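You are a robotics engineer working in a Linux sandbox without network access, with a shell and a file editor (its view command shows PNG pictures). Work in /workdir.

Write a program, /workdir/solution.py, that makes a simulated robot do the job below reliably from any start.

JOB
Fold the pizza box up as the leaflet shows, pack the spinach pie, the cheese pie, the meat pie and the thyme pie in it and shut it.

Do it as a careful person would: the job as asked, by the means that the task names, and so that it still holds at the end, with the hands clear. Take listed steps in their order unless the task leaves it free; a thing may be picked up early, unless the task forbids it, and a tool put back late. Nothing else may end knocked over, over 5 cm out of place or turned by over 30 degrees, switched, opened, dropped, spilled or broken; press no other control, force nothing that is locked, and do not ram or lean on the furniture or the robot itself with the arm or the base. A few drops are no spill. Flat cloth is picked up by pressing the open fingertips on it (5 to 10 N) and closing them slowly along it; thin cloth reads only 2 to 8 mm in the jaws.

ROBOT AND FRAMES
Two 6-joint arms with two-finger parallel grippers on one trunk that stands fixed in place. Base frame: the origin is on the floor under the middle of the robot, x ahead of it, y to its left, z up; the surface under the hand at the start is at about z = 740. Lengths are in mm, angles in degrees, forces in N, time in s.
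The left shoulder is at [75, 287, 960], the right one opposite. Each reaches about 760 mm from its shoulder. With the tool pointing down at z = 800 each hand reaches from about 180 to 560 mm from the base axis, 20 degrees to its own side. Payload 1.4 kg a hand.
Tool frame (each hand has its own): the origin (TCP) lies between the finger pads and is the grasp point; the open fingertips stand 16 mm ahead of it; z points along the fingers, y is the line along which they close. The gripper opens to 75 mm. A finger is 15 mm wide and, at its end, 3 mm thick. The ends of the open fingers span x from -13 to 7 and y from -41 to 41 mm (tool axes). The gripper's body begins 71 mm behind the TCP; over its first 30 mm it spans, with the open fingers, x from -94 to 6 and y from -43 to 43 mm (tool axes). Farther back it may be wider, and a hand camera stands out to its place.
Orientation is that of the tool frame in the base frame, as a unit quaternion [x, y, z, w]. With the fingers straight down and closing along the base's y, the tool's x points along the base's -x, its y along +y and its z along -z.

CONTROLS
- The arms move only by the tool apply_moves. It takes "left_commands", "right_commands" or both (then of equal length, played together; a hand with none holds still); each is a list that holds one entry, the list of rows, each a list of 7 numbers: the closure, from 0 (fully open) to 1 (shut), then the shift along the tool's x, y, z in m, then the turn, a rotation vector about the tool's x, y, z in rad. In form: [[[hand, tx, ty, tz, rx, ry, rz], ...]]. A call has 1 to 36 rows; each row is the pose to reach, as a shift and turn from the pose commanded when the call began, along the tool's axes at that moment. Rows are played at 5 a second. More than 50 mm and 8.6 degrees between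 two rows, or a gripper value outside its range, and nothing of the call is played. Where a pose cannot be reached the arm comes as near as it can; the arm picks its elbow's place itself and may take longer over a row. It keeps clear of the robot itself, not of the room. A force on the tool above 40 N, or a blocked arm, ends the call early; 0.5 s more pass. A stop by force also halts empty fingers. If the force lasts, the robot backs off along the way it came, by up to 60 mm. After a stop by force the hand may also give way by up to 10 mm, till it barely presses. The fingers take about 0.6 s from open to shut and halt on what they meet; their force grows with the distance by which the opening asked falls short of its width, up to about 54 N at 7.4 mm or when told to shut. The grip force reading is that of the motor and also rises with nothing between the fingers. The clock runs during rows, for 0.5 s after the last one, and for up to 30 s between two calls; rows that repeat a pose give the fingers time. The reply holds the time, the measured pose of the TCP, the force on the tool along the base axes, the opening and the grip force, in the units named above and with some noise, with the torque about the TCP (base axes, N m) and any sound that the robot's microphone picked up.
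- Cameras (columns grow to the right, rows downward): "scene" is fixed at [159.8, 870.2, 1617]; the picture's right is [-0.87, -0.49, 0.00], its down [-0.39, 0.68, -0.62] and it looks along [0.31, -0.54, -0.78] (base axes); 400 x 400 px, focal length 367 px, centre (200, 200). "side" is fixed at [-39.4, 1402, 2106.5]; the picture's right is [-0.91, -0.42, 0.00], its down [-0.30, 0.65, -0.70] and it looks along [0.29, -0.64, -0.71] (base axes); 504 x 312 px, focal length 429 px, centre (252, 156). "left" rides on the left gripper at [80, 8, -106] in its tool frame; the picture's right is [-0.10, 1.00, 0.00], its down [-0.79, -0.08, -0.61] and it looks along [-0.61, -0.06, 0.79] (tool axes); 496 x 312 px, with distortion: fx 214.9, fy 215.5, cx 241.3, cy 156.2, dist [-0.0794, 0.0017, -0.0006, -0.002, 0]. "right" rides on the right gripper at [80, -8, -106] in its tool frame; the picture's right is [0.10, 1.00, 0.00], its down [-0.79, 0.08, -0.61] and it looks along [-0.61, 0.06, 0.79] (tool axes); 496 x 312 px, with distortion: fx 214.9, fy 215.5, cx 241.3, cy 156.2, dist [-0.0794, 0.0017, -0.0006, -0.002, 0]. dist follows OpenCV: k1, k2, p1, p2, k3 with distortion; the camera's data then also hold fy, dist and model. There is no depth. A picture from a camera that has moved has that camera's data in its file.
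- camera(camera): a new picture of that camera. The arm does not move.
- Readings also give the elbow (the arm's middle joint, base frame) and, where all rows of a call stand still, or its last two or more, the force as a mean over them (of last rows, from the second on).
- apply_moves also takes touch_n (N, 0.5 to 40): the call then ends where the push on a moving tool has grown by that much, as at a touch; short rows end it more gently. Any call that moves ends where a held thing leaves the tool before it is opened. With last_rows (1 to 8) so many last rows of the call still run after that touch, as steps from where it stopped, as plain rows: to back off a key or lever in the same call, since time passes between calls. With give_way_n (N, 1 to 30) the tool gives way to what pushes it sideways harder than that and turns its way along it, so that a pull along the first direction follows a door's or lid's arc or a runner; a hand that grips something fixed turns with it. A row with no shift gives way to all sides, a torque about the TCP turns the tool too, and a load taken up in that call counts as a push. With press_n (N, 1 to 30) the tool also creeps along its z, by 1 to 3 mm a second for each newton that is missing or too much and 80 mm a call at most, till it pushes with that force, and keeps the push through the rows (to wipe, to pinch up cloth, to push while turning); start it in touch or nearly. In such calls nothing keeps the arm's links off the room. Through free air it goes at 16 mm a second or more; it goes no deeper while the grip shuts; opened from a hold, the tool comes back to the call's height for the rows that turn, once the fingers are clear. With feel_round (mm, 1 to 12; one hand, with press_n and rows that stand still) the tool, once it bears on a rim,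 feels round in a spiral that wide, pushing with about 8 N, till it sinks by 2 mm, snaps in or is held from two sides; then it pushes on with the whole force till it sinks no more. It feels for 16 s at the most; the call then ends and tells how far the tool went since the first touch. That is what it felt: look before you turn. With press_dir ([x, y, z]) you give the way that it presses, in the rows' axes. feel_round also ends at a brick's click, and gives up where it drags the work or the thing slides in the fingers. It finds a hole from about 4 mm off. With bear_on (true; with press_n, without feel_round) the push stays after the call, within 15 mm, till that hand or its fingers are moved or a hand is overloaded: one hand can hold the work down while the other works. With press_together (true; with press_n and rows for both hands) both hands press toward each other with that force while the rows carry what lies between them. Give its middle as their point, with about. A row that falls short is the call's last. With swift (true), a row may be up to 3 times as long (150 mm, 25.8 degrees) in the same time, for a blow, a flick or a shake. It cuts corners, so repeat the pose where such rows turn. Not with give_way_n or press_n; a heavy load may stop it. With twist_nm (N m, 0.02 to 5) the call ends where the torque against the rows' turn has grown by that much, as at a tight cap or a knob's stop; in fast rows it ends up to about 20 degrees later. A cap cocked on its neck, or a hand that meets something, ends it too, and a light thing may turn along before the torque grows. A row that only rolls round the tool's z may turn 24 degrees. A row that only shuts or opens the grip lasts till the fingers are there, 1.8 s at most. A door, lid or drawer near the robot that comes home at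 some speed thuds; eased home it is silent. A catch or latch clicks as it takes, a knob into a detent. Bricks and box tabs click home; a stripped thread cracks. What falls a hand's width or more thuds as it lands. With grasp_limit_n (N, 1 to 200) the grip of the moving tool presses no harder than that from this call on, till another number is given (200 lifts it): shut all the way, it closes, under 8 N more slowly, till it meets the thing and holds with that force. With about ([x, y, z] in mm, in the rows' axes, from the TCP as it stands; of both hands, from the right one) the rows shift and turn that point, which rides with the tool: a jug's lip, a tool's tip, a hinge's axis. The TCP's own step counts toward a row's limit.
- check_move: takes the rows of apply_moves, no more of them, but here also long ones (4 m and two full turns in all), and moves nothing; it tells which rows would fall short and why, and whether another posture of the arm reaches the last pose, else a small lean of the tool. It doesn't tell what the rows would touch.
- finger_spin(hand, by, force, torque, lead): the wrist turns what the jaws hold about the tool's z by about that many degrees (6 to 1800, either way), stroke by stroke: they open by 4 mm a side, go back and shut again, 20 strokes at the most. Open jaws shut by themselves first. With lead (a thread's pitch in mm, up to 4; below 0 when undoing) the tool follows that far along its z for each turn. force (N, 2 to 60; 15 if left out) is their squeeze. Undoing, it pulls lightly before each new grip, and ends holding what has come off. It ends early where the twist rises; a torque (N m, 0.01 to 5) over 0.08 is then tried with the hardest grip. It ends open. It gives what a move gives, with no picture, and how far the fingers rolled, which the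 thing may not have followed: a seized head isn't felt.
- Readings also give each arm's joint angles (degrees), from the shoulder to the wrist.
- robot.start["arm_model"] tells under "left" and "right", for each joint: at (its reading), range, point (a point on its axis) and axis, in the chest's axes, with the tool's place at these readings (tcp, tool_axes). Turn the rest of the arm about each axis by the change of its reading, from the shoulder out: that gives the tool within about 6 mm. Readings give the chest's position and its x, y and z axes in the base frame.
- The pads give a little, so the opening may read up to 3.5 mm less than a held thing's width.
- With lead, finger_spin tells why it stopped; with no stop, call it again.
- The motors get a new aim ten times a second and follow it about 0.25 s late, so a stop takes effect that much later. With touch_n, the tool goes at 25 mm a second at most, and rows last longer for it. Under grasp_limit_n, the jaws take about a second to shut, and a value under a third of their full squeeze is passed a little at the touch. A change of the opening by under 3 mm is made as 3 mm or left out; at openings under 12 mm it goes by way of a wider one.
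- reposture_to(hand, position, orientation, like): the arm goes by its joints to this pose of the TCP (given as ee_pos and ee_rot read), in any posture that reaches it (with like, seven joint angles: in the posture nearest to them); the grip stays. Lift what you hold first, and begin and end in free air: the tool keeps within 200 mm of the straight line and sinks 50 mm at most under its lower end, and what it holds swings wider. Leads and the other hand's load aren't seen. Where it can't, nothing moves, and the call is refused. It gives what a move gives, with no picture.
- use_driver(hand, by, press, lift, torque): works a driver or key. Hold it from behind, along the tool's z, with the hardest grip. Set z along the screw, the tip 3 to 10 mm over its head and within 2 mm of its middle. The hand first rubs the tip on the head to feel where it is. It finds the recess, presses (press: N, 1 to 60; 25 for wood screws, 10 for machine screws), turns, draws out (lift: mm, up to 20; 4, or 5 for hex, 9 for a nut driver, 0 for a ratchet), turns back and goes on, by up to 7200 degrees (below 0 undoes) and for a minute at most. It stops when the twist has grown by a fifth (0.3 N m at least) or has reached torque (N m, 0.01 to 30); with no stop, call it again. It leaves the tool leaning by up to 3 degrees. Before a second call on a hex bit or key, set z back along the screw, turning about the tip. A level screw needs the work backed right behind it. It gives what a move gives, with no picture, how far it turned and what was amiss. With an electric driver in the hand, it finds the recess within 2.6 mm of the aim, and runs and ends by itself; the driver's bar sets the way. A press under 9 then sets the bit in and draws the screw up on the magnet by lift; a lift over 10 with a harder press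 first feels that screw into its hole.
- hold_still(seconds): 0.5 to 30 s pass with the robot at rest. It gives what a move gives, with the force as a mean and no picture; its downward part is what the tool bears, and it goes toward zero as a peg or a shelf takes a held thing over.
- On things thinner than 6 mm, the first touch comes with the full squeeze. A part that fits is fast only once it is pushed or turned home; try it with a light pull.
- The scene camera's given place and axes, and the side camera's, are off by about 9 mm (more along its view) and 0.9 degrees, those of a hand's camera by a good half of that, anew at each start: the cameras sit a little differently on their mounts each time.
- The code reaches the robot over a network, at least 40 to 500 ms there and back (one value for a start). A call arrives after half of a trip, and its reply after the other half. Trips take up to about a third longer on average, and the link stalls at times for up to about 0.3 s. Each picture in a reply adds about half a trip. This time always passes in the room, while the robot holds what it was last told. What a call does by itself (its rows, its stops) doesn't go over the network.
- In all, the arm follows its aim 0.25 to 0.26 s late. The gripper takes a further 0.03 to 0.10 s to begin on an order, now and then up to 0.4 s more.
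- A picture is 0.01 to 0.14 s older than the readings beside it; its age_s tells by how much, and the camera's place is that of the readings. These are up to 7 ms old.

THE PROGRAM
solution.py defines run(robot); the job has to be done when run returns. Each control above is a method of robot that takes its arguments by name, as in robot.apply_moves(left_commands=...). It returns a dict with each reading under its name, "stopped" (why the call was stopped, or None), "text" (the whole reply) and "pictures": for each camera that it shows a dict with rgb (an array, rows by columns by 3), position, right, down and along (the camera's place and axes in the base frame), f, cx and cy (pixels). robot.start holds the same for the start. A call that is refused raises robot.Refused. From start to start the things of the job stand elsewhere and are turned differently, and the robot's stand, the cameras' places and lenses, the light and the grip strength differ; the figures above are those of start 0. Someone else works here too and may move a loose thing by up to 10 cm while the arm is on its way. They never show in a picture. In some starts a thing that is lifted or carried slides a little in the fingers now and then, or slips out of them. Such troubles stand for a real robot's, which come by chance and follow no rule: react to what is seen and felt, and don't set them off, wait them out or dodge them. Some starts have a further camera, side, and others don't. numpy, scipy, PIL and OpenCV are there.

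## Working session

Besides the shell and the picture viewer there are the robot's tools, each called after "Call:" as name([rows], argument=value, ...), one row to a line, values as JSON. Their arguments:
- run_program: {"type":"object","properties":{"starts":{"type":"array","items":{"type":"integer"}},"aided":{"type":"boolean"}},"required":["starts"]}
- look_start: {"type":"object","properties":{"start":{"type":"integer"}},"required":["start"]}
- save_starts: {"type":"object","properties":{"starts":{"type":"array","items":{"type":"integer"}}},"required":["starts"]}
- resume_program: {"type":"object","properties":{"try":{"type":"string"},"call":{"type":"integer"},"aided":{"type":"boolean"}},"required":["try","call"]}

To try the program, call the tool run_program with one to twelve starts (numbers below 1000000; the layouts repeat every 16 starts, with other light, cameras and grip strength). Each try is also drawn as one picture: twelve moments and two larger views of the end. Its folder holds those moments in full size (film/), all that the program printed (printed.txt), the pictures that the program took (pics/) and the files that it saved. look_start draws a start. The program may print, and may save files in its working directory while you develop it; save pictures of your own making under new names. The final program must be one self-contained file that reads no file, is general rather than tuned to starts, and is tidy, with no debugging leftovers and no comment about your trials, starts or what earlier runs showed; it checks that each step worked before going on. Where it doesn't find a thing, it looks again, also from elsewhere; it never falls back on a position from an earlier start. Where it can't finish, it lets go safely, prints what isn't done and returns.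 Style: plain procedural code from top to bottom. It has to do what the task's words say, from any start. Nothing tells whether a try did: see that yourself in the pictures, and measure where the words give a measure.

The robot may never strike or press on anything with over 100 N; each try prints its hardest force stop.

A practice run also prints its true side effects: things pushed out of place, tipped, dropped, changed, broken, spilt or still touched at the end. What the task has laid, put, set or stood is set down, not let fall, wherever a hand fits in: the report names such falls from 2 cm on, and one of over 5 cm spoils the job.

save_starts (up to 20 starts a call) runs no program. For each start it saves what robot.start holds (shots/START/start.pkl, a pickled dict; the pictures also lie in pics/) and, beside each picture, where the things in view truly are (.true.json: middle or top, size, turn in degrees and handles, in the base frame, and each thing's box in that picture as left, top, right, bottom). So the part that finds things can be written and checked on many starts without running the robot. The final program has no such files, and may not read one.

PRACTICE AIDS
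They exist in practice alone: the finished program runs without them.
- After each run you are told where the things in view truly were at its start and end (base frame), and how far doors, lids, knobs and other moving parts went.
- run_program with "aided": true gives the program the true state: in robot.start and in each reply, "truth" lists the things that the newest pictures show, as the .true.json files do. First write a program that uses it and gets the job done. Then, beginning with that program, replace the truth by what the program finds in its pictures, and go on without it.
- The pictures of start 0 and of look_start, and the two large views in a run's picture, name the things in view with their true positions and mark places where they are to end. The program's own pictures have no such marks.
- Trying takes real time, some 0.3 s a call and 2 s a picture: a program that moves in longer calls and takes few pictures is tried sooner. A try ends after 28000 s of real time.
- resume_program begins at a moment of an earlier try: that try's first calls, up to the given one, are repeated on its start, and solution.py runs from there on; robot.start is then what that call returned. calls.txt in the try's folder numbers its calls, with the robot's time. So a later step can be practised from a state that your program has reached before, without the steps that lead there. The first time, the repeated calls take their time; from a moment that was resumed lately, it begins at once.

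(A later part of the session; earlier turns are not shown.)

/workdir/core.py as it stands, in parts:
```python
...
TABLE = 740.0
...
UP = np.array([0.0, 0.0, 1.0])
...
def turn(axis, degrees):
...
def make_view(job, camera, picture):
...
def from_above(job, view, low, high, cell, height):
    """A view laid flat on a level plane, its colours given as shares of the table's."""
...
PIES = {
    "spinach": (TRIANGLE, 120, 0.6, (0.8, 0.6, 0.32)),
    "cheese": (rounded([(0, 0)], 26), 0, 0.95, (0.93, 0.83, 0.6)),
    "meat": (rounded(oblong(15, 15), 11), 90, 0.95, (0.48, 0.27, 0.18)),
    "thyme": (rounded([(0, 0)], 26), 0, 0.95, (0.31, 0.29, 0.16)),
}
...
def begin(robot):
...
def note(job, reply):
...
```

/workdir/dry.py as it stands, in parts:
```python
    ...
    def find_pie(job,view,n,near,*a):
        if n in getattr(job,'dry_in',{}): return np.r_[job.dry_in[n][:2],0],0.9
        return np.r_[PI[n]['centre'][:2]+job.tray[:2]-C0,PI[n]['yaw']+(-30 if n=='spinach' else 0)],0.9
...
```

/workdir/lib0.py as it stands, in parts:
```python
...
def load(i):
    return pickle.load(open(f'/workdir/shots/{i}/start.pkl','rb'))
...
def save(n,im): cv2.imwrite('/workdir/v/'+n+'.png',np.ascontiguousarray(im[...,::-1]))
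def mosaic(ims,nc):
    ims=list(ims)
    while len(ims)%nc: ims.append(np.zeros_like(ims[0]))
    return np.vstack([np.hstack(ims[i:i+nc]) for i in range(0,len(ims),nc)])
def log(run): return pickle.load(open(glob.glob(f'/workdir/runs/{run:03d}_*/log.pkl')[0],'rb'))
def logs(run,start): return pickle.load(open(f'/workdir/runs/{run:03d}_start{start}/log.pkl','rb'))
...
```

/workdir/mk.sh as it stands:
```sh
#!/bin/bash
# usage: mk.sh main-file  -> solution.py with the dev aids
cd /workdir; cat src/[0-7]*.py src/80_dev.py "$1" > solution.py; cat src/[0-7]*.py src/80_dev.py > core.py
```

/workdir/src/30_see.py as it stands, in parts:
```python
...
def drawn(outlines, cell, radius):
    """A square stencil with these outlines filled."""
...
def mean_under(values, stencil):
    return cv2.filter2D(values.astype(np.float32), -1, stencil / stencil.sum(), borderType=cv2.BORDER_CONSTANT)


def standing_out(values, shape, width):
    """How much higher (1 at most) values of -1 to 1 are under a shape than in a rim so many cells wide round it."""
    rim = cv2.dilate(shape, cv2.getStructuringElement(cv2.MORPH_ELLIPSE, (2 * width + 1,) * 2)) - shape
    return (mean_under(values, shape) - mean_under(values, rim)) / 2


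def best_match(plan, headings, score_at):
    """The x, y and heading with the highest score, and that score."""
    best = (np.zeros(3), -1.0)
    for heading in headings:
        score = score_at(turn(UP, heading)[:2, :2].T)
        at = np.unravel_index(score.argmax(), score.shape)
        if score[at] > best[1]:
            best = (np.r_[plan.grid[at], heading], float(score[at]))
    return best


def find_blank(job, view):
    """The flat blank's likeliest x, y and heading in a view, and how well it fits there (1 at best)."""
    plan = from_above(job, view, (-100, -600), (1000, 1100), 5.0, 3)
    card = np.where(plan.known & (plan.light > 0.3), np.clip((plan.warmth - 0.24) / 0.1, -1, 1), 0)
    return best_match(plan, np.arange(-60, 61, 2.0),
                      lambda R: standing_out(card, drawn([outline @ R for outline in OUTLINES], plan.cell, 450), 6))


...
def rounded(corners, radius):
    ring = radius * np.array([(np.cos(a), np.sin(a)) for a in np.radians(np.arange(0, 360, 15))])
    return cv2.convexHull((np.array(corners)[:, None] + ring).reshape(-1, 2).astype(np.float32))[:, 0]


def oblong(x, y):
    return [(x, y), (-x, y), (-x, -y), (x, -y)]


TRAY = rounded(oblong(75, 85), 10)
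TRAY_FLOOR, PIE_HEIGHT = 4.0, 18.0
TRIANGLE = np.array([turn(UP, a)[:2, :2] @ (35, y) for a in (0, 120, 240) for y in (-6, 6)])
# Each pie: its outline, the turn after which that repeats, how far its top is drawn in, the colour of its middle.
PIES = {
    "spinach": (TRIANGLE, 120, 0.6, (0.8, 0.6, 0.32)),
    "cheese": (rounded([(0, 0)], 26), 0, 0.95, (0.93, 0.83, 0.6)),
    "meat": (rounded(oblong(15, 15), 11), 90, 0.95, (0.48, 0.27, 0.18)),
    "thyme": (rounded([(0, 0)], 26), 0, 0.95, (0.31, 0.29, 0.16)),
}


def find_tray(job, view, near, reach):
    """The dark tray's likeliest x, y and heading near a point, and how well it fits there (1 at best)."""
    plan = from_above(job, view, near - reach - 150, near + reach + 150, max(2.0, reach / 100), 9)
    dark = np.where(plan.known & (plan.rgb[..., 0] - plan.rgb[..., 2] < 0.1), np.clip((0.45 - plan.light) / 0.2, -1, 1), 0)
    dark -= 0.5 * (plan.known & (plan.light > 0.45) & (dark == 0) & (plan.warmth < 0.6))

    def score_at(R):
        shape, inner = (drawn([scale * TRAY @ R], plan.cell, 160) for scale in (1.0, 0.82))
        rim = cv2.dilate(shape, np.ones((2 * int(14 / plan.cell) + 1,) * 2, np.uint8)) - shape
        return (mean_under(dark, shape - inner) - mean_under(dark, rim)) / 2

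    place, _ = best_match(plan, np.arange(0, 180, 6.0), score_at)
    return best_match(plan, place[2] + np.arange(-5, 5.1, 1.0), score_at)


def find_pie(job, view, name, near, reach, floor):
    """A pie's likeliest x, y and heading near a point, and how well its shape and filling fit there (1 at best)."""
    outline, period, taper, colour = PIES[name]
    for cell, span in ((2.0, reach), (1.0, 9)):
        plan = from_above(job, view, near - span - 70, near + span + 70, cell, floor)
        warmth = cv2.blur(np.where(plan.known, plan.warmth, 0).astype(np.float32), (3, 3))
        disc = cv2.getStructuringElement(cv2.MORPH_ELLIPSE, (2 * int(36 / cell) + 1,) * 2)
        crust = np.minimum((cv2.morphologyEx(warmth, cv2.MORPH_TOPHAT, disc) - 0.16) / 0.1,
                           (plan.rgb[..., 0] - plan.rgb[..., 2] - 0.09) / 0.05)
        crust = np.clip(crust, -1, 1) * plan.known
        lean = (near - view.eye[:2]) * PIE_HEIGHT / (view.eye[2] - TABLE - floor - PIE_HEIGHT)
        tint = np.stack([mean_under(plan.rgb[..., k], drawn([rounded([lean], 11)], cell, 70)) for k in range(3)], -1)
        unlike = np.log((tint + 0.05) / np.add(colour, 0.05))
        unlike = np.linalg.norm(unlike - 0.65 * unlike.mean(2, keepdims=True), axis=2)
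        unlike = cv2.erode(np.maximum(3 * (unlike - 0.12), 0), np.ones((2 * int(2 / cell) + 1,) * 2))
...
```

Call:
run_program(starts=[3,6,8], aided=true)

```text
start 3: the program ran to its end; ended at 222 s after 275 calls; force stops 0; side effects: none; picture: runs/050_start3/film.png
truly, at the start (base frame, mm): pizza box middle [456.0, 164.0, 741.0], turned -1.0 degrees; spinach pie middle [664.0, -340.0, 754.0], turned 28.0 degrees; pizza box inside top [456.0, 166.0, 743.0], turned -1.0 degrees; cheese pie middle [701.0, -231.0, 753.0], turned -160.0 degrees; meat pie middle [738.0, -313.0, 753.0], turned 19.0 degrees; thyme pie middle [630.0, -262.0, 753.0], turned 32.0 degrees; pizza box left front ear middle [332.0, 38.0, 741.0], turned to -0.0 degrees (shut 90.0, open 0.0); pizza box left side middle [333.0, 166.0, 741.0], turned to -0.0 degrees (shut 90.0, open 0.0); pizza box front wall middle [455.0, 36.0, 741.0], turned to -0.0 degrees (shut 90.0, open 0.0); pizza box wall top middle [454.0, 6.0, 741.0], turned to -0.0 degrees (shut 90.0, open 0.0); pizza box inner wall middle [454.0, -23.0, 741.0], turned to 0.0 degrees (shut 90.0, open 0.0); pizza box left back ear middle [335.0, 294.0, 741.0], turned to 0.0 degrees (shut 90.0, open 0.0); pizza box back wall middle [458.0, 293.0, 741.0], turned to -0.0 degrees (shut 90.0, open 0.0); pizza box right front ear middle [578.0, 35.0, 741.0], turned to -0.0 degrees (shut 90.0, open 0.0); pizza box right side middle [579.0, 163.0, 741.0], turned to 0.0 degrees (shut 90.0, open 0.0); red tin middle [560.0, -830.0, 760.0], turned -96.0 degrees
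truly, at the end (base frame, mm): pizza box middle [456.0, 164.0, 741.0], turned -1.0 degrees; spinach pie middle [654.0, -343.0, 754.0], turned 31.0 degrees; pizza box inside top [456.0, 166.0, 743.0], turned -1.0 degrees; cheese pie middle [687.0, -234.0, 753.0], turned -157.0 degrees; meat pie middle [730.0, -320.0, 753.0], turned 20.0 degrees; thyme pie middle [620.0, -273.0, 753.0], turned 35.0 degrees; small baking tin middle [673.0, -292.0, 746.0], turned 26.0 degrees; pizza box lid middle [459.0, 416.0, 741.0], turned to 0.0 degrees (shut 90.0, open 0.0); pizza box left lid wing middle [346.0, 421.0, 741.0], turned to 0.0 degrees (shut 90.0, open 0.0); pizza box lid flap middle [461.0, 534.0, 741.0], turned to 0.0 degrees (shut 90.0, open 0.0); pizza box back wall middle [458.0, 293.0, 741.0], turned to -0.0 degrees (shut 90.0, open 0.0); pizza box right lid wing middle [572.0, 418.0, 741.0], turned to 0.0 degrees (shut 90.0, open 0.0); pizza box left back ear middle [335.0, 294.0, 741.0], turned to 0.0 degrees (shut 90.0, open 0.0); pizza box right back ear middle [581.0, 290.0, 741.0], turned to 0.0 degrees (shut 90.0, open 0.0); pizza box inner wall middle [454.0, -23.0, 741.0], turned to 0.0 degrees (shut 90.0, open 0.0); pizza box right front ear middle [578.0, 35.0, 741.0], turned to -0.0 degrees (shut 90.0, open 0.0)
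truly, parts that move: pizza box left front ear turns from 90 (shut) to 0 (open) degrees: -0 at the start, -0 to -0 on the way, -0 at the end; pizza box left side turns from 90 (shut) to 0 (open) degrees: -0 at the start, -0 to -0 on the way, -0 at the end; pizza box front wall turns from 90 (shut) to 0 (open) degrees: -0 at the start, -0 to -0 on the way, -0 at the end; pizza box wall top turns from 90 (shut) to 0 (open) degrees: -0 at the start, -0 to -0 on the way, -0 at the end; pizza box inner wall turns from 90 (shut) to 0 (open) degrees: 0 at the start, 0 to 0 on the way, 0 at the end; pizza box left back ear turns from 90 (shut) to 0 (open) degrees: 0 at the start, 0 to 0 on the way, 0 at the end; pizza box back wall turns from 90 (shut) to 0 (open) degrees: -0 at the start, -0 to -0 on the way, -0 at the end; pizza box right front ear turns from 90 (shut) to 0 (open) degrees: -0 at the start, -0 to -0 on the way, -0 at the end
   tray [ 688. -298.   24.] 0.42
   tray [ 684. -298.   24.] 0.79
   tray [ 676. -302.   27.] 0.61
[459.6 158.7  -0.2] end -492.0
spinach [ 667. -357.    8.] 0.62 ([664.0, -340.0, 754.0], 28.0)
cheese [ 696. -243.    0.] 0.75 ([701.0, -231.0, 753.0], -160.0)
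meat [ 733. -325.   24.] 0.83 ([738.0, -313.0, 753.0], 19.0)
thyme [ 628. -275.    0.] 0.62 ([630.0, -262.0, 753.0], 32.0)
== kept 30 tray
   slide (180, 1, 24) [ 596. -302.   27.] [ 684. -298.   25.] 0.72
   touch -3.2 0.8   touch -3.3 0.9   rim held 2.2
   tray [ 592. -310.   27.] 0.77
   tray [ 590. -310.   27.] 0.68
   tray [ 590. -310.   27.] 0.53
spinach [ 585. -368.    0.] 0.60
   (np.float64(330.0), array([ 582. , -373.2]), 20) [ 584. -367.    0.] 0.60
   touch -4.6 0.0   touch -6.8 1.7   touch -7.1 3.4   held 48.3 4.7
   up 48.2 ([570.0, -347.0, 763.0], 30.0, 1)
   tray [ 596. -308.   26.] 0.57
cheese [ 612. -247.    0.] 0.64
   (np.float64(0.0), array([ 612., -247.]), 28) [ 614. -253.    0.] 0.65
   touch -2.6 0.0   touch -3.0 1.8   held 45.4 3.0
   up 45.4 ([608.0, -240.0, 765.0], -159.0, 0)
   tray [ 596. -310.   26.] 0.56
meat [ 654. -334.   24.] 0.67
   (np.float64(24.0), array([ 654., -334.]), 35) [ 655. -340.   16.] 0.63
   touch 0.4 0.5   touch -0.1 0.9   held 46.1 2.6
   up 46.1 ([646.0, -326.0, 762.0], 19.0, 1)
   tray [ 596. -310.   26.] 0.54
thyme [ 547. -285.    0.] 0.37
   (np.float64(0.0), array([ 547., -285.]), 10) [ 544. -288.    0.] 0.41
   touch -0.3 0.6   touch -3.2 1.6   touch -3.5 4.4   held 45.2 2.8
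   up 45.2 ([535.0, -277.0, 765.0], 33.0, 1)
   tray [ 596. -310.   26.] 0.55
   slide (180, 1, 24) [ 676. -302.   27.] [ 598. -304.   26.] 0.76
   touch 2.7 1.6   touch 1.4 3.4   rim held 2.2
   tray [ 678. -304.   26.] 0.76
   tray [ 678. -306.   26.] 0.67

start 6: the program crashed; ended at 167 s after 184 calls; force stops 0; side effects: pie sheet was pushed out of place; picture: runs/050_start6/film.png
truly, at the start (base frame, mm): pizza box middle [338.0, 367.0, 741.0], turned 17.0 degrees; spinach pie middle [380.0, -98.0, 754.0], turned 47.0 degrees; pizza box inside top [338.0, 368.0, 743.0], turned 17.0 degrees; cheese pie middle [380.0, 18.0, 753.0], turned -141.0 degrees; meat pie middle [441.0, -48.0, 753.0], turned 38.0 degrees; thyme pie middle [323.0, -35.0, 753.0], turned 51.0 degrees; pizza box left front ear middle [258.0, 209.0, 741.0], turned to -0.0 degrees (shut 90.0, open 0.0); pizza box front wall middle [376.0, 244.0, 741.0], turned to -0.0 degrees (shut 90.0, open 0.0); pizza box wall top middle [385.0, 215.0, 741.0], turned to -0.0 degrees (shut 90.0, open 0.0); pizza box left side middle [221.0, 331.0, 741.0], turned to 0.0 degrees (shut 90.0, open 0.0); pizza box inner wall middle [393.0, 187.0, 741.0], turned to -0.0 degrees (shut 90.0, open 0.0); small baking tin middle [382.0, -42.0, 746.0], turned 43.0 degrees; pizza box right front ear middle [493.0, 281.0, 741.0], turned to -0.0 degrees (shut 90.0, open 0.0); pizza box right side middle [456.0, 403.0, 741.0], turned to 0.0 degrees (shut 90.0, open 0.0); pizza box left back ear middle [184.0, 453.0, 741.0], turned to 0.0 degrees (shut 90.0, open 0.0); pizza box back wall middle [301.0, 489.0, 741.0], turned to -0.0 degrees (shut 90.0, open 0.0)
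truly, at the end (base frame, mm): pizza box middle [338.0, 367.0, 741.0], turned 17.0 degrees; spinach pie middle [388.0, -221.0, 754.0], turned 47.0 degrees; pizza box inside top [338.0, 368.0, 743.0], turned 17.0 degrees; cheese pie middle [385.0, -106.0, 753.0], turned -140.0 degrees; meat pie middle [446.0, -174.0, 753.0], turned 37.0 degrees; thyme pie middle [328.0, -162.0, 753.0], turned 51.0 degrees; small baking tin middle [387.0, -168.0, 746.0], turned 43.0 degrees; pizza box lid middle [265.0, 607.0, 741.0], turned to -0.0 degrees (shut 90.0, open 0.0); pizza box left lid wing middle [156.0, 577.0, 741.0], turned to 0.0 degrees (shut 90.0, open 0.0); pizza box lid flap middle [231.0, 720.0, 741.0], turned to 0.0 degrees (shut 90.0, open 0.0); pizza box back wall middle [301.0, 489.0, 741.0], turned to -0.0 degrees (shut 90.0, open 0.0); pizza box right lid wing middle [372.0, 643.0, 741.0], turned to 0.0 degrees (shut 90.0, open 0.0); pizza box left back ear middle [184.0, 453.0, 741.0], turned to 0.0 degrees (shut 90.0, open 0.0); pizza box right back ear middle [419.0, 525.0, 741.0], turned to 0.0 degrees (shut 90.0, open 0.0); pizza box left side middle [221.0, 331.0, 741.0], turned to 0.0 degrees (shut 90.0, open 0.0); pizza box inner wall middle [393.0, 187.0, 741.0], turned to -0.0 degrees (shut 90.0, open 0.0)
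truly, parts that move: pizza box left front ear turns from 90 (shut) to 0 (open) degrees: -0 at the start, -0 to -0 on the way, -0 at the end; pizza box front wall turns from 90 (shut) to 0 (open) degrees: -0 at the start, -0 to -0 on the way, -0 at the end; pizza box wall top turns from 90 (shut) to 0 (open) degrees: -0 at the start, -0 to -0 on the way, -0 at the end; pizza box left side turns from 90 (shut) to 0 (open) degrees: 0 at the start, 0 to 0 on the way, 0 at the end; pizza box inner wall turns from 90 (shut) to 0 (open) degrees: -0 at the start, -0 to -0 on the way, -0 at the end; pizza box right front ear turns from 90 (shut) to 0 (open) degrees: -0 at the start, -0 to -0 on the way, -0 at the end; pizza box right side turns from 90 (shut) to 0 (open) degrees: 0 at the start, 0 to 0 on the way, 0 at the end; pizza box left back ear turns from 90 (shut) to 0 (open) degrees: 0 at the start, 0 to 0 on the way, 0 at the end
   tray [382. -46.  42.] 0.78
   tray [384. -42.  42.] 0.59
[342.8 365.1  16.3] end -212.0
spinach [ 392. -102.   16.] 0.59 ([380.0, -98.0, 754.0], 47.0)
cheese [382.  16.   0.] 0.65 ([380.0, 18.0, 753.0], -141.0)
meat [442. -51.  52.] 0.65 ([441.0, -48.0, 753.0], 38.0)
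thyme [313. -38.   0.] 0.38 ([323.0, -35.0, 753.0], 51.0)
== kept 27 tray
   slide (90, 1, 0) [ 384. -172.   42.] [380. -42.  41.] 0.56
   touch -3.8 1.3   touch -4.3 2.0   rim held 2.4
   tray [ 384. -172.   43.] 0.77
   tray [ 382. -174.   43.] 0.62
   tray [ 382. -174.   43.] 0.50
spinach [ 393. -233.   16.] 0.59
   (np.float64(346.0), array([ 391.5, -238.8]), 0) [ 379. -229.   16.] 0.57
   touch -2.5 4.1   touch -2.9 3.9   held 49.0 4.0
   up 49.0 ([387.0, -222.0, 769.0], 47.0, 0)
   tray [ 382. -172.   43.] 0.51
cheese [ 379. -113.    0.] 0.66
   (np.float64(30.0), array([ 379., -113.]), 0) [ 381. -111.    0.] 0.63
   touch -1.3 0.7   touch -3.9 2.8   touch -4.6 5.1   held 42.0 6.0
   up 42.0 ([383.0, -107.0, 766.0], -140.0, 0)
   tray [ 384. -172.   43.] 0.50
meat [ 443. -178.   40.] 0.66
   (np.float64(40.0), array([ 443., -178.]), 0) [ 443. -181.   24.] 0.72
   touch -2.8 0.6   touch -3.4 3.8   held 46.3 3.9
   up 46.3 ([443.0, -175.0, 765.0], 37.0, 1)
   tray [ 384. -172.   43.] 0.49
Traceback (most recent call last):
  File "solution.py", line 1734, in run
    p,s=find_pie(job,view,n,job.tray[:2],120,4); print(n,p,'%.2f'%s)
        ~~~~~~~~^^^^^^^^^^^^^^^^^^^^^^^^^^^^^^^
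  File "solution.py", line 565, in find_pie
    plan = from_above(job, view, near - span - 70, near + span + 70, cell, floor)
  File "solution.py", line 476, in from_above
    pixels, depth = project(view, points)
                    ~~~~~~~^^^^^^^^^^^^^^
  File "solution.py", line 239, in project
    d = (points - view.eye) @ view.R
                  ^^^^^^^^
AttributeError: 'NoneType' object has no attribute 'eye'

start 8: the program ran to its end; ended at 210 s after 250 calls; force stops 0; side effects: none; picture: runs/050_start8/film.png
truly, at the start (base frame, mm): pizza box middle [335.0, 235.0, 741.0], turned 23.0 degrees; spinach pie middle [466.0, -114.0, 754.0], turned 140.0 degrees; pizza box inside top [335.0, 236.0, 743.0], turned 23.0 degrees; cheese pie middle [351.0, -122.0, 753.0], turned -48.0 degrees; meat pie middle [413.0, -57.0, 753.0], turned 131.0 degrees; thyme pie middle [407.0, -176.0, 753.0], turned 144.0 degrees; pizza box front wall middle [385.0, 116.0, 741.0], turned to -0.0 degrees (shut 90.0, open 0.0); pizza box wall top middle [397.0, 89.0, 741.0], turned to -0.0 degrees (shut 90.0, open 0.0); pizza box left side middle [222.0, 187.0, 741.0], turned to 0.0 degrees (shut 90.0, open 0.0); pizza box right side middle [449.0, 283.0, 741.0], turned to 0.0 degrees (shut 90.0, open 0.0); pizza box left front ear middle [272.0, 69.0, 741.0], turned to -0.0 degrees (shut 90.0, open 0.0); pizza box inner wall middle [408.0, 62.0, 741.0], turned to -0.0 degrees (shut 90.0, open 0.0); pizza box right front ear middle [498.0, 165.0, 741.0], turned to -0.0 degrees (shut 90.0, open 0.0); pizza box back wall middle [285.0, 353.0, 741.0], turned to -0.0 degrees (shut 90.0, open 0.0); pizza box left back ear middle [172.0, 304.0, 741.0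], turned to 0.0 degrees (shut 90.0, open 0.0); pizza box right back ear middle [399.0, 400.0, 741.0], turned to 0.0 degrees (shut 90.0, open 0.0)
truly, at the end (base frame, mm): pizza box middle [335.0, 235.0, 741.0], turned 23.0 degrees; spinach pie middle [465.0, -117.0, 754.0], turned 140.0 degrees; pizza box inside top [335.0, 236.0, 743.0], turned 23.0 degrees; cheese pie middle [349.0, -122.0, 753.0], turned -48.0 degrees; meat pie middle [412.0, -58.0, 753.0], turned 130.0 degrees; thyme pie middle [405.0, -177.0, 753.0], turned 144.0 degrees; small baking tin middle [409.0, -117.0, 746.0], turned 136.0 degrees; pizza box lid middle [238.0, 466.0, 741.0], turned to 0.0 degrees (shut 90.0, open 0.0); pizza box lid flap middle [192.0, 575.0, 741.0], turned to 0.0 degrees (shut 90.0, open 0.0); pizza box inner wall middle [408.0, 62.0, 741.0], turned to -0.0 degrees (shut 90.0, open 0.0); pizza box left lid wing middle [132.0, 425.0, 741.0], turned to 0.0 degrees (shut 90.0, open 0.0); pizza box right lid wing middle [340.0, 513.0, 741.0], turned to 0.0 degrees (shut 90.0, open 0.0); pizza box wall top middle [397.0, 89.0, 741.0], turned to -0.0 degrees (shut 90.0, open 0.0); pizza box back wall middle [285.0, 353.0, 741.0], turned to -0.0 degrees (shut 90.0, open 0.0); pizza box front wall middle [385.0, 116.0, 741.0], turned to -0.0 degrees (shut 90.0, open 0.0); pizza box left front ear middle [272.0, 69.0, 741.0], turned to -0.0 degrees (shut 90.0, open 0.0)
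truly, parts that move: pizza box front wall turns from 90 (shut) to 0 (open) degrees: -0 at the start, -0 to -0 on the way, -0 at the end; pizza box wall top turns from 90 (shut) to 0 (open) degrees: -0 at the start, -0 to -0 on the way, -0 at the end; pizza box left side turns from 90 (shut) to 0 (open) degrees: 0 at the start, 0 to 0 on the way, 0 at the end; pizza box right side turns from 90 (shut) to 0 (open) degrees: 0 at the start, 0 to 0 on the way, 0 at the end; pizza box left front ear turns from 90 (shut) to 0 (open) degrees: -0 at the start, -0 to -0 on the way, -0 at the end; pizza box inner wall turns from 90 (shut) to 0 (open) degrees: -0 at the start, -0 to -0 on the way, -0 at the end; pizza box right front ear turns from 90 (shut) to 0 (open) degrees: -0 at the start, -0 to -0 on the way, -0 at the end; pizza box back wall turns from 90 (shut) to 0 (open) degrees: -0 at the start, -0 to -0 on the way, -0 at the end
   tray [ 416. -118.  136.] 0.87
   tray [ 416. -116.  136.] 0.66
[338.  236.5  23.1] end -346.0
spinach [ 486. -110.  112.] 0.58 ([466.0, -114.0, 754.0], 140.0)
cheese [ 358. -120.    0.] 0.67 ([351.0, -122.0, 753.0], -48.0)
meat [422. -56.  32.] 0.66 ([413.0, -57.0, 753.0], 131.0)
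thyme [ 418. -174.    0.] 0.46 ([407.0, -176.0, 753.0], 144.0)
== kept 27 tray
   slide (90, -1, 0) [ 416. -246.  136.] [ 416. -116.  137.] 0.82
   touch -1.3 0.2   touch -3.2 3.5   rim held 2.2
   tray [ 414. -242.  137.] 0.74
   tray [ 414. -242.  137.] 0.63
   tray [ 414. -242.  137.] 0.52
spinach [ 484. -236.  108.] 0.58
   (np.float64(18.0), array([ 482.1, -230.3]), 0) [ 472. -239.  112.] 0.61
   touch -2.8 0.1   touch -5.1 2.3   touch -5.4 4.7   held 49.9 3.1
   up 49.9 ([464.0, -240.0, 767.0], 141.0, 0)
   tray [ 418. -242.  137.] 0.51
cheese [ 360. -247.    0.] 0.57
   (np.float64(15.0), array([ 360., -247.]), 0) [ 356. -248.    0.] 0.67
   touch -3.0 0.2   touch -4.2 3.4   held 45.0 3.0
   up 45.0 ([347.0, -246.0, 766.0], -47.0, 1)
   tray [ 418. -244.  137.] 0.51
meat [ 421. -183.   32.] 0.72
   (np.float64(32.0), array([ 421., -183.]), 0) [ 420. -180.   40.] 0.71
   touch -3.1 0.4   touch -3.3 1.9   held 44.1 4.3
   up 44.1 ([409.0, -182.0, 763.0], 131.0, 1)
   tray [ 416. -244.  137.] 0.52
thyme [ 419. -302.    0.] 0.45
   (np.float64(0.0), array([ 419., -302.]), 0) [ 418. -302.    0.] 0.43
   touch -1.9 0.6   touch -2.1 3.1   held 43.2 4.0
   up 43.2 ([404.0, -300.0, 766.0], 145.0, 0)
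   tray [ 414. -242.  137.] 0.52
   slide (270, 1, 0) [ 416. -116.  136.] [ 416. -242.  136.] 0.50
   touch -2.0 2.1   touch -2.3 4.1   rim held 2.5
   tray [ 414. -118.  136.] 0.82
   tray [ 414. -118.  136.] 0.67
```

```bash
cd /workdir && cat > t_p4.py <<'E'
from core import *
import lib0,sys
class Rb: pass
def views(run,st,cam='right'):
    r=Rb(); r.start=lib0.load(st%16); job=begin(r)
    for L in lib0.logs(run,st):
        if L['cam']==cam:
            note(job,L['read']); job.x=L['x']; job.P=L['P'].astype(float); yield job,L,make_view(job,cam,L['pic'])
if __name__=='__main__':
    ims=[]
    for st in(3,6,8):
        V=[(L['n'],L['pic']['rgb']) for job,L,v in views(50,st)]
        print([n for n,_ in V])
        ims+=[V[k][1] for k in(8 if st==3 else 7,10 if st==3 else 9,11 if st==3 else 10,12 if st==3 else 11,17 if st==3 else 16,18 if st==3 else 17)]
    lib0.save('pies3',lib0.mosaic([cv2.resize(i,None,fx=0.75,fy=0.75,interpolation=cv2.INTER_AREA) for i in ims],3))
E
python3 t_p4.py
```

```text
[16, 19, 23, 26, 29, 33, 66, 69, 72, 75, 82, 99, 104, 117, 120, 125, 140, 145, 158, 161, 168, 181, 186, 197, 200, 207, 226, 231, 242, 245, 272, 275]
[16, 19, 23, 26, 30, 55, 58, 61, 64, 71, 82, 87, 98, 101, 108, 127, 132, 145, 148, 153, 168, 173, 184]
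[16, 19, 23, 26, 30, 57, 60, 63, 66, 71, 88, 93, 104, 107, 112, 125, 130, 141, 144, 149, 164, 169, 180, 183, 188, 201, 206, 217, 220, 247, 250]
```

View /workdir/v/pies3.png

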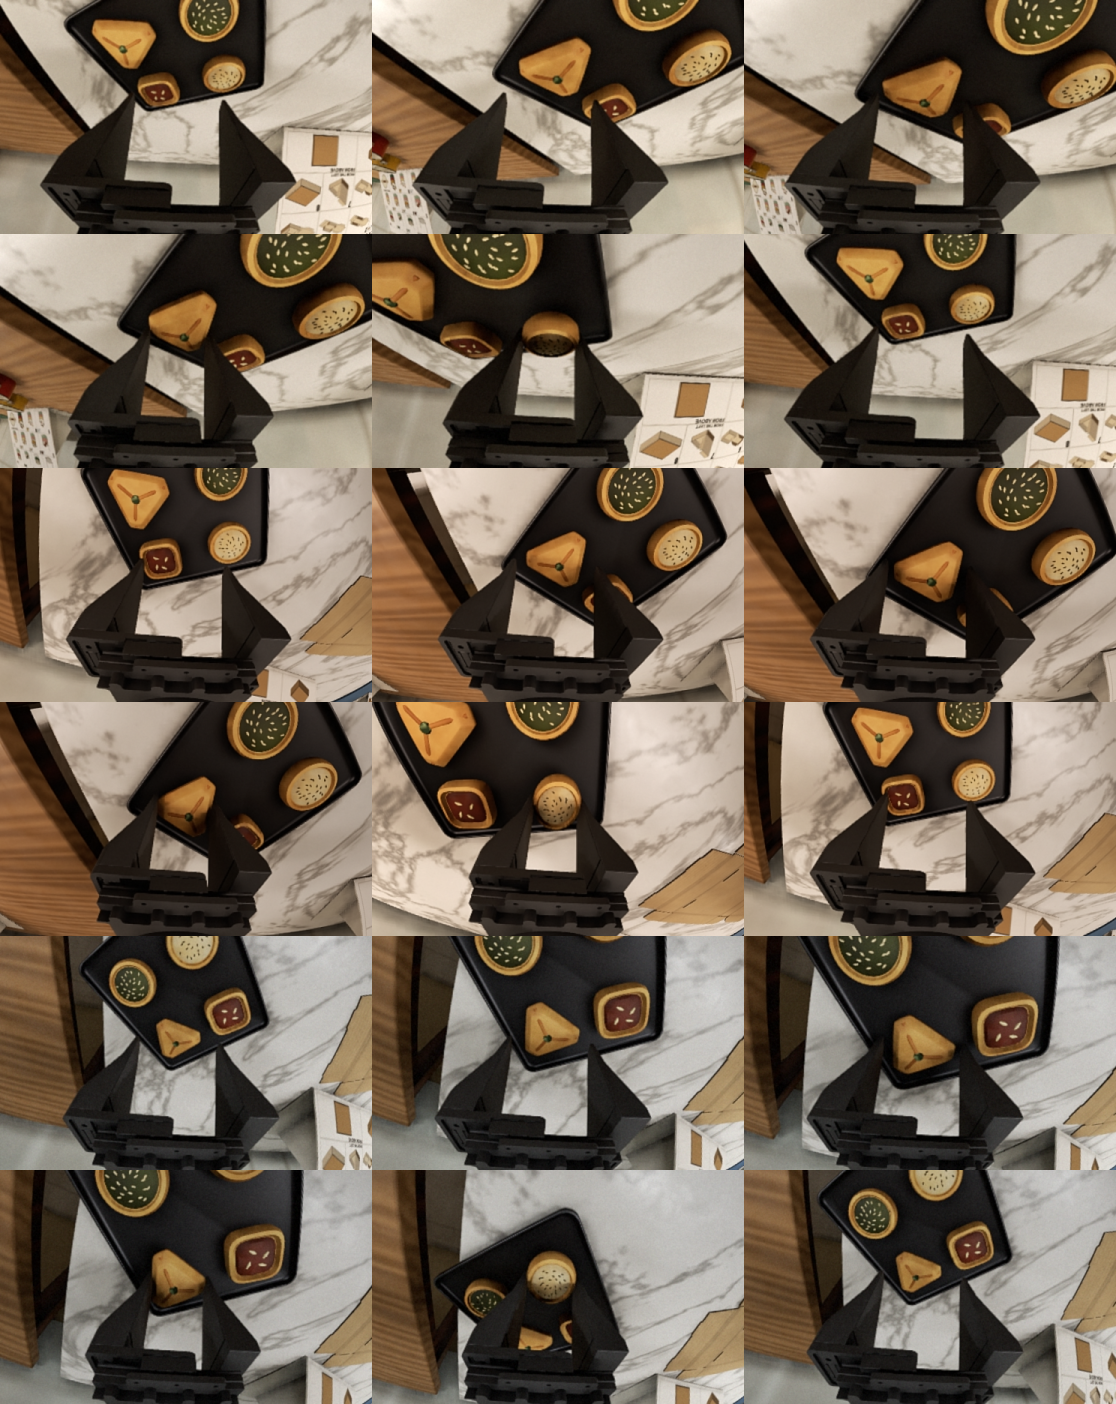

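```bash
cd /workdir && cat > t_p5.py <<'E'
from t_p4 import *
ims=[]
for st,ns in((8,{71:('spinach',472,-239),112:('cheese',356,-248),149:('meat',420,-180),188:('thyme',418,-302)}),(3,{82:('spinach',584,-367),125:('cheese',614,-253),168:('meat',655,-340),207:('thyme',544,-288)})):
  for job,L,v in views(50,st):
    if L['n'] in ns:
        n,x,y=ns[L['n']]; near=np.array([x,y],float); p,s=find_pie(job,v,n,near,20,4); print(st,n,p,'%.2f'%s,find_pie.tint*100)
        plan=from_above(job,v,near-60,near+60,0.5,4); im=np.clip(plan.rgb*220,0,255).astype(np.uint8)
        warmth=cv2.blur(np.where(plan.known,plan.warmth,0).astype(np.float32),(5,5)); th=cv2.morphologyEx(warmth,cv2.MORPH_TOPHAT,cv2.getStructuringElement(cv2.MORPH_ELLIPSE,(145,145)))
        a=np.clip((th-0.16)/0.1,-1,1); b=np.clip((plan.rgb[...,0]-plan.rgb[...,2]-0.09)/0.05,-1,1)
        cv2.polylines(im,[np.round(2*(PIES[n][0]@turn(UP,p[2])[:2,:2].T+p[:2]-plan.grid[0,0])[:,::-1]).astype(np.int32)],True,(0,255,0))
        ims.append(np.vstack([im,(np.dstack([a,b,b])*127+128).astype(np.uint8)]))
lib0.save('pies4',cv2.resize(lib0.mosaic(ims,8),None,fx=0.75,fy=0.75,interpolation=cv2.INTER_AREA))
E
python3 t_p5.py
```

```text
8 spinach [ 473. -238.  112.] 0.60 [70.6 53.  27.4]
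8 cheese [ 356. -247.    0.] 0.73 [82.6 72.1 50.5]
8 meat [ 419. -180.   40.] 0.71 [37.8 21.6 14.6]
8 thyme [ 415. -305.    0.] 0.53 [34.3 33.9 21.9]
3 spinach [ 579. -363.    4.] 0.66 [69.5 50.7 24.2]
3 cheese [ 603. -250.    0.] 0.35 [76.2 65.2 44.1]
3 meat [ 645. -336.   52.] 0.45 [36.1 19.5 12. ]
3 thyme [ 543. -286.    0.] 0.53 [30.8 29.4 17.2]
```

View /workdir/v/pies4.png

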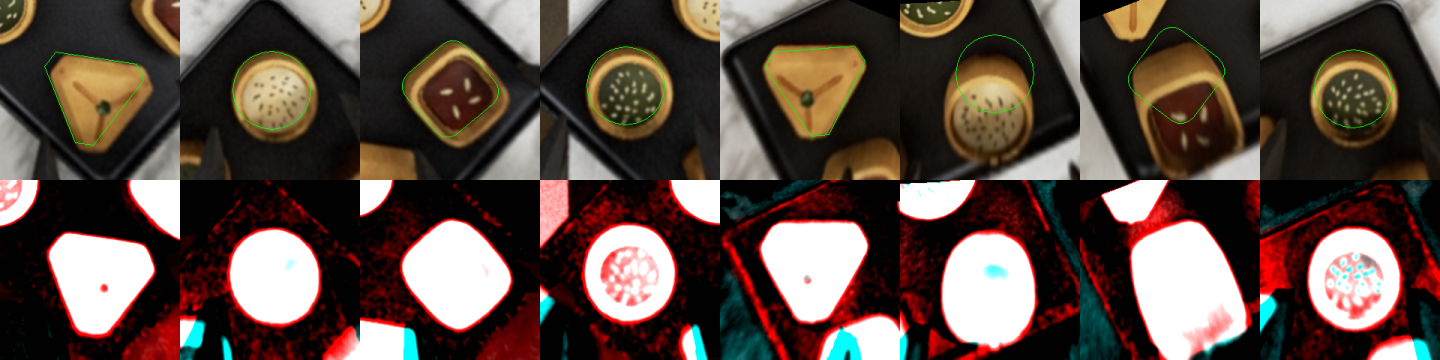

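```bash
cd /workdir && python3 - <<'E'
s=open('src/30_see.py').read()
a=s.index('def standing_out'); b=s.index('def best_match')
s=s[:a]+'''def disc(radius):
    return cv2.getStructuringElement(cv2.MORPH_ELLIPSE, (2 * int(radius) + 1,) * 2)


def standing_out(values, shape, inward, outward):
    """How much higher (1 at most) values of -1 to 1 are so many cells inside a shape's edge than outside it."""
    inside, outside = shape - cv2.erode(shape, disc(inward)), cv2.dilate(shape, disc(outward)) - shape
    return (mean_under(values, inside) - mean_under(values, outside)) / 2


'''+s[b:]
s=s.replace("plan.cell, 450), 6))","plan.cell, 450), 12, 6))")
a=s.index('TRAY_FLOOR, PIE_HEIGHT')
s=s[:a]+'''TRAY_FLOOR, PIE_HEIGHT = 4.0, 18.0
TRIANGLE = np.array([turn(UP, a)[:2, :2] @ (35, y) for a in (0, 120, 240) for y in (-6, 6)])
# Each pie: its outline, the turn after which that repeats, its size at foot and top, the colour of its middle.
PIES = {
    "spinach": (TRIANGLE, 120, (1.0, 0.72), (0.77, 0.58, 0.3)),
    "cheese": (rounded([(0, 0)], 26), 0, (0.88, 0.98), (0.88, 0.78, 0.56)),
    "meat": (rounded(oblong(15, 15), 11), 90, (0.92, 0.98), (0.45, 0.26, 0.17)),
    "thyme": (rounded([(0, 0)], 26), 0, (0.88, 0.98), (0.32, 0.3, 0.18)),
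}


def find_tray(job, view, near, reach):
    """The dark tray's likeliest x, y and heading near a point, and how well it fits there (1 at best)."""
    plan = from_above(job, view, near - reach - 150, near + reach + 150, max(2.0, reach / 100), 9)
    dark = plan.known * np.clip((0.42 - plan.light) / 0.15, -1, 1) * (plan.rgb[..., 0] - plan.rgb[..., 2] < 0.1)

    def score_at(R):
        return standing_out(dark, drawn([TRAY @ R], plan.cell, 160), 12 / plan.cell, 12 / plan.cell)

    place, _ = best_match(plan, np.arange(0, 180, 6.0), score_at)
    return best_match(plan, place[2] + np.arange(-5, 5.1, 1.0), score_at)


def find_pie(job, view, name, near, reach, floor):
    """A pie's likeliest x, y and heading near a point, and how well its shape and filling fit there (1 at best)."""
    outline, period, (foot, top), colour = PIES[name]
    for cell, span in ((2.0, reach), (1.0, 9)):
        plan = from_above(job, view, near - span - 80, near + span + 80, cell, floor)
        warmth = cv2.blur(np.where(plan.known, plan.warmth, 0).astype(np.float32), (3, 3))
        crust = np.minimum((cv2.morphologyEx(warmth, cv2.MORPH_TOPHAT, disc(40 / cell)) - 0.16) / 0.1,
                           (plan.rgb[..., 0] - plan.rgb[..., 2] - 0.09) / 0.05)
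        crust = np.clip(crust, -1, 1) * plan.known
        nearer = PIE_HEIGHT / (view.eye[2] - TABLE - floor - PIE_HEIGHT)
        lean = (near - view.eye[:2]) * nearer
        tint = np.stack([mean_under(plan.rgb[..., k], drawn([rounded([lean], 11)], cell, 80)) for k in range(3)], -1)
        unlike = np.log((tint + 0.05) / np.add(colour, 0.05))
        unlike = np.linalg.norm(unlike - 0.65 * unlike.mean(2, keepdims=True), axis=2)
        unlike = cv2.erode(np.maximum(3 * (unlike - 0.12), 0), disc(3 / cell))
        unlike += 9 * (np.abs(plan.grid - near).max(2) > span)

        def score_at(R):
            hull = rounded(np.vstack([foot * outline @ R, top * (1 + nearer) * outline @ R + lean]), 0)
            return standing_out(crust, drawn([hull], cell, 80), 8 / cell, 8 / cell) - unlike

        place, score = best_match(plan, np.arange(0, period + 1, 4 * cell), score_at)
        if score < 0:
            break
        near = place[:2]
    return place, score
'''
open('src/30_see.py','w').write(s)
E
./mk.sh e25.py; cat > t_p6.py <<'E'
from t_p4 import *
for st in(3,6,8):
  for job,L,v in views(50,st):
    T={t['name']:t for t in L['truth']}
    if 'small baking tin' not in T and sum(n.endswith(' pie') for n in T)<2: continue
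    P=[t['centre'][:2] for n,t in T.items() if n.endswith(' pie')]; c=np.array(T['small baking tin']['centre'][:2] if 'small baking tin' in T else np.mean(P,0))
    if v.opening['right']<74: continue
    tr,ts=find_tray(job,v,c,60); s='%d h%.0f tray %.2f'%(L['n'],v.eye[2]-740,ts)
    for n in PIES:
        p,ps=find_pie(job,v,n,c,120,4); t=T.get(n+' pie')
        s+=' | %.2f'%ps+(' (%.0f %.0f %s)'%(*(p[:2]-t['centre'][:2]),'%.0f'%((p[2]-t['yaw']+(30 if n=='spinach' else 0)+PIES[n][1]/2)%PIES[n][1]-PIES[n][1]/2) if PIES[n][1] else '') if t else ' -')
    print(st,s)
E
python3 t_p6.py; python3 t_p3.py 2>&1| grep blank | cut -c1-110 | head -3
```

```text
3 16 h268 tray 0.32 | 0.17 (-5 96 -38) | 0.75 (-51 -4 ) | 0.00 (-75 62 21) | 0.48 (-38 -6 )
3 19 h257 tray 0.14 | -1.00 (-664 340 2) | -1.00 (-701 231 ) | -1.00 (-738 313 -19) | -1.00 (-630 262 )
3 23 h288 tray 0.46 | 0.58 (13 -16 6) | -0.05 (74 -80 ) | 0.41 (7 -10 -3) | 0.45 (6 -12 )
3 26 h262 tray 0.80 | 0.77 (8 -16 2) | 0.57 (-1 -12 ) | 0.79 (0 -10 -3) | 0.75 (1 -10 )
3 29 h185 tray 0.59 | 0.80 (1 -15 2) | 0.84 (-9 -14 ) | 0.86 (-9 -10 1) | 0.81 (-6 -14 )
3 33 h260 tray 0.70 | 0.64 (8 -15 -2) | 0.55 (2 -12 ) | 0.91 (1 -9 1) | 0.46 (0 -14 )
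3 66 h257 tray 0.78 | 0.71 (5 -15 8) | 0.74 (-2 -12 ) | 0.80 (-1 -10 8) | 0.75 (-1 -11 )
3 69 h212 tray 0.69 | 0.78 (3 -16 0) | 0.83 (-3 -13 ) | 0.85 (-3 -10 0) | 0.71 (-2 -12 )
3 72 h165 tray 0.53 | 0.84 (2 -15 0) | 0.85 (-6 -14 ) | 0.80 (-5 -9 0) | 0.50 (-3 -12 )
3 75 h169 tray 0.48 | 0.81 (1 -15 0) | 0.80 (-7 -14 ) | 0.81 (-7 -9 0) | 0.12 (81 33 )
3 82 h120 tray 0.37 | 0.77 (1 -10 0) | 0.71 (-11 -13 ) | 0.53 (-8 -6 4) | 0.12 (1 -16 )
3 99 h101 tray 0.38 | 0.51 (5 -16 8) | 0.63 (0 -11 ) | 0.13 (-17 -3 -22) | 0.19 (-5 -16 )
3 158 h166 tray 0.56 | 0.77 (7 -19 0) | 0.83 (1 -12 ) | 0.81 (2 -12 0) | 0.55 (2 -13 )
3 161 h137 tray 0.45 | 0.34 (86 19 52) | 0.87 (0 -19 ) | 0.85 (1 -16 0) | 0.12 (75 37 )
3 197 h160 tray 0.54 | 0.78 (5 -17 0) | 0.82 (0 -11 ) | 0.75 (1 -10 -3) | 0.55 (0 -12 )
3 200 h185 tray 0.66 | 0.64 (5 -17 0) | 0.66 (2 -12 ) | 0.51 (2 -9 1) | 0.72 (0 -11 )
3 242 h166 tray 0.55 | 0.78 (4 -18 0) | 0.82 (0 -12 ) | 0.76 (0 -12 -3) | 0.56 (1 -13 )
3 245 h257 tray 0.76 | 0.58 (8 -12 8) | 0.45 (5 -7 ) | 0.78 (4 -8 1) | 0.53 (1 -10 )
3 272 h222 tray 0.76 | 0.64 (11 -16 -5) | 0.65 (5 -10 ) | 0.70 (5 -10 8) | 0.70 (4 -11 )
3 275 h182 tray 0.67 | 0.72 (10 -18 3) | 0.74 (4 -12 ) | 0.78 (5 -13 8) | 0.77 (3 -12 )
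6 16 h231 tray 0.13 | -1.00 (-380 98 -17) | -0.53 (74 60 ) | -1.00 (-441 48 -38) | -0.69 (113 113 )
6 19 h213 tray 0.14 | -1.00 (-380 98 -17) | -0.58 (-118 60 ) | -1.00 (-441 48 -38) | -0.74 (-51 107 )
6 23 h313 tray 0.81 | 0.63 (3 -6 -5) | 0.79 (1 -4 ) | 0.69 (0 -8 6) | 0.81 (0 -5 )
6 26 h261 tray 0.57 | 0.65 (5 -5 3) | 0.76 (0 -5 ) | 0.74 (-2 -4 -6) | 0.78 (0 -6 )
6 30 h251 tray 0.55 | 0.73 (4 -3 -1) | 0.72 (-3 -1 ) | 0.88 (-3 -2 -6) | 0.79 (-2 1 )
6 55 h314 tray 0.76 | 0.58 (0 -9 -10) | 0.73 (-5 -7 ) | 0.76 (-5 -8 -6) | 0.76 (-4 -6 )
6 58 h260 tray 0.63 | 0.63 (0 -11 2) | 0.78 (-5 -8 ) | 0.81 (-6 -7 6) | 0.64 (-4 -5 )
6 61 h204 tray 0.49 | 0.67 (1 -11 2) | 0.80 (-6 -8 ) | 0.72 (-7 -7 2) | 0.53 (-4 -6 )
6 64 h207 tray 0.58 | 0.62 (-1 -14 2) | 0.84 (-6 -8 ) | 0.44 (-8 -7 -2) | 0.47 (-4 -8 )
6 71 h163 tray 0.51 | 0.72 (-1 -10 2) | 0.87 (-6 -6 ) | 0.14 (-63 -40 -38) | 0.57 (-6 -6 )
6 82 h137 tray 0.42 | 0.73 (-1 -10 2) | 0.84 (-5 -5 ) | 0.13 (-63 -42 -38) | 0.53 (-8 -8 )
6 145 h202 tray 0.49 | 0.67 (-1 -11 3) | 0.74 (-6 -7 ) | 0.69 (-7 -7 2) | 0.55 (-4 -5 )
6 148 h209 tray 0.50 | 0.44 (3 -10 -1) | 0.87 (-3 -9 ) | 0.90 (-6 -10 -2) | 0.50 (-3 -7 )
6 184 h199 tray 0.48 | 0.67 (-1 -10 7) | 0.74 (-6 -6 ) | 0.68 (-6 -5 3) | 0.53 (-4 -4 )
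8 16 h268 tray 0.18 | -1.00 (-466 114 10) | -0.52 (109 64 ) | -1.00 (-413 57 -41) | -0.60 (-53 180 )
8 19 h243 tray 0.13 | -1.00 (-466 114 10) | -0.39 (-9 126 ) | -1.00 (-413 57 -41) | -0.67 (31 172 )
8 23 h293 tray 0.87 | 0.71 (11 3 2) | 0.79 (4 -3 ) | 0.69 (9 -3 3) | 0.77 (6 -2 )
8 26 h258 tray 0.65 | 0.73 (10 5 2) | 0.85 (6 -1 ) | 0.66 (4 -3 -1) | 0.74 (6 0 )
8 30 h246 tray 0.84 | 0.73 (12 4 -6) | 0.79 (3 0 ) | 0.88 (4 1 3) | 0.72 (4 1 )
8 57 h290 tray 0.73 | 0.67 (11 3 -11) | 0.77 (5 -3 ) | 0.80 (5 -4 2) | 0.75 (5 -2 )
8 60 h258 tray 0.63 | 0.70 (11 3 -7) | 0.81 (7 -2 ) | 0.76 (7 -4 2) | 0.74 (6 -2 )
8 63 h204 tray 0.53 | 0.76 (10 3 1) | 0.54 (7 -2 ) | 0.71 (5 -5 -2) | 0.76 (6 -1 )
8 66 h209 tray 0.48 | 0.74 (11 3 1) | 0.17 (118 10 ) | 0.65 (9 -6 6) | 0.14 (12 5 )
8 71 h164 tray 0.45 | 0.82 (9 3 1) | 0.04 (115 9 ) | 0.64 (7 -5 6) | 0.51 (6 0 )
8 88 h138 tray 0.40 | 0.78 (13 3 1) | -0.02 (116 9 ) | 0.62 (10 -4 10) | 0.51 (7 -2 )
8 141 h201 tray 0.52 | 0.73 (13 0 1) | 0.50 (8 -5 ) | 0.68 (10 -5 -6) | 0.74 (7 -4 )
8 144 h206 tray 0.47 | 0.66 (12 0 5) | 0.28 (11 2 ) | 0.87 (7 -2 2) | 0.56 (9 0 )
8 180 h202 tray 0.52 | 0.73 (12 1 1) | 0.52 (7 -4 ) | 0.71 (9 -5 3) | 0.80 (7 -3 )
8 183 h207 tray 0.60 | 0.34 (-44 68 -31) | 0.85 (6 -6 ) | 0.77 (8 -5 3) | 0.72 (7 -4 )
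8 217 h201 tray 0.52 | 0.74 (10 3 1) | 0.51 (6 -3 ) | 0.72 (6 -3 3) | 0.77 (5 -1 )
8 220 h247 tray 0.52 | 0.68 (9 4 1) | 0.88 (7 0 ) | 0.58 (6 1 3) | 0.48 (7 0 )
8 247 h293 tray 0.82 | 0.71 (9 5 2) | 0.81 (3 -3 ) | 0.71 (6 -3 -4) | 0.78 (3 -1 )
8 250 h259 tray 0.66 | 0.72 (10 4 2) | 0.84 (5 -2 ) | 0.70 (6 -2 4) | 0.74 (5 -1 )
0 blank [-20.   18.3  -0.9] 0.84 | scene tray [-35.  42.] 160.0 0.79 | hand [-40. -58.] 71.0 0.45 t 1.6
```

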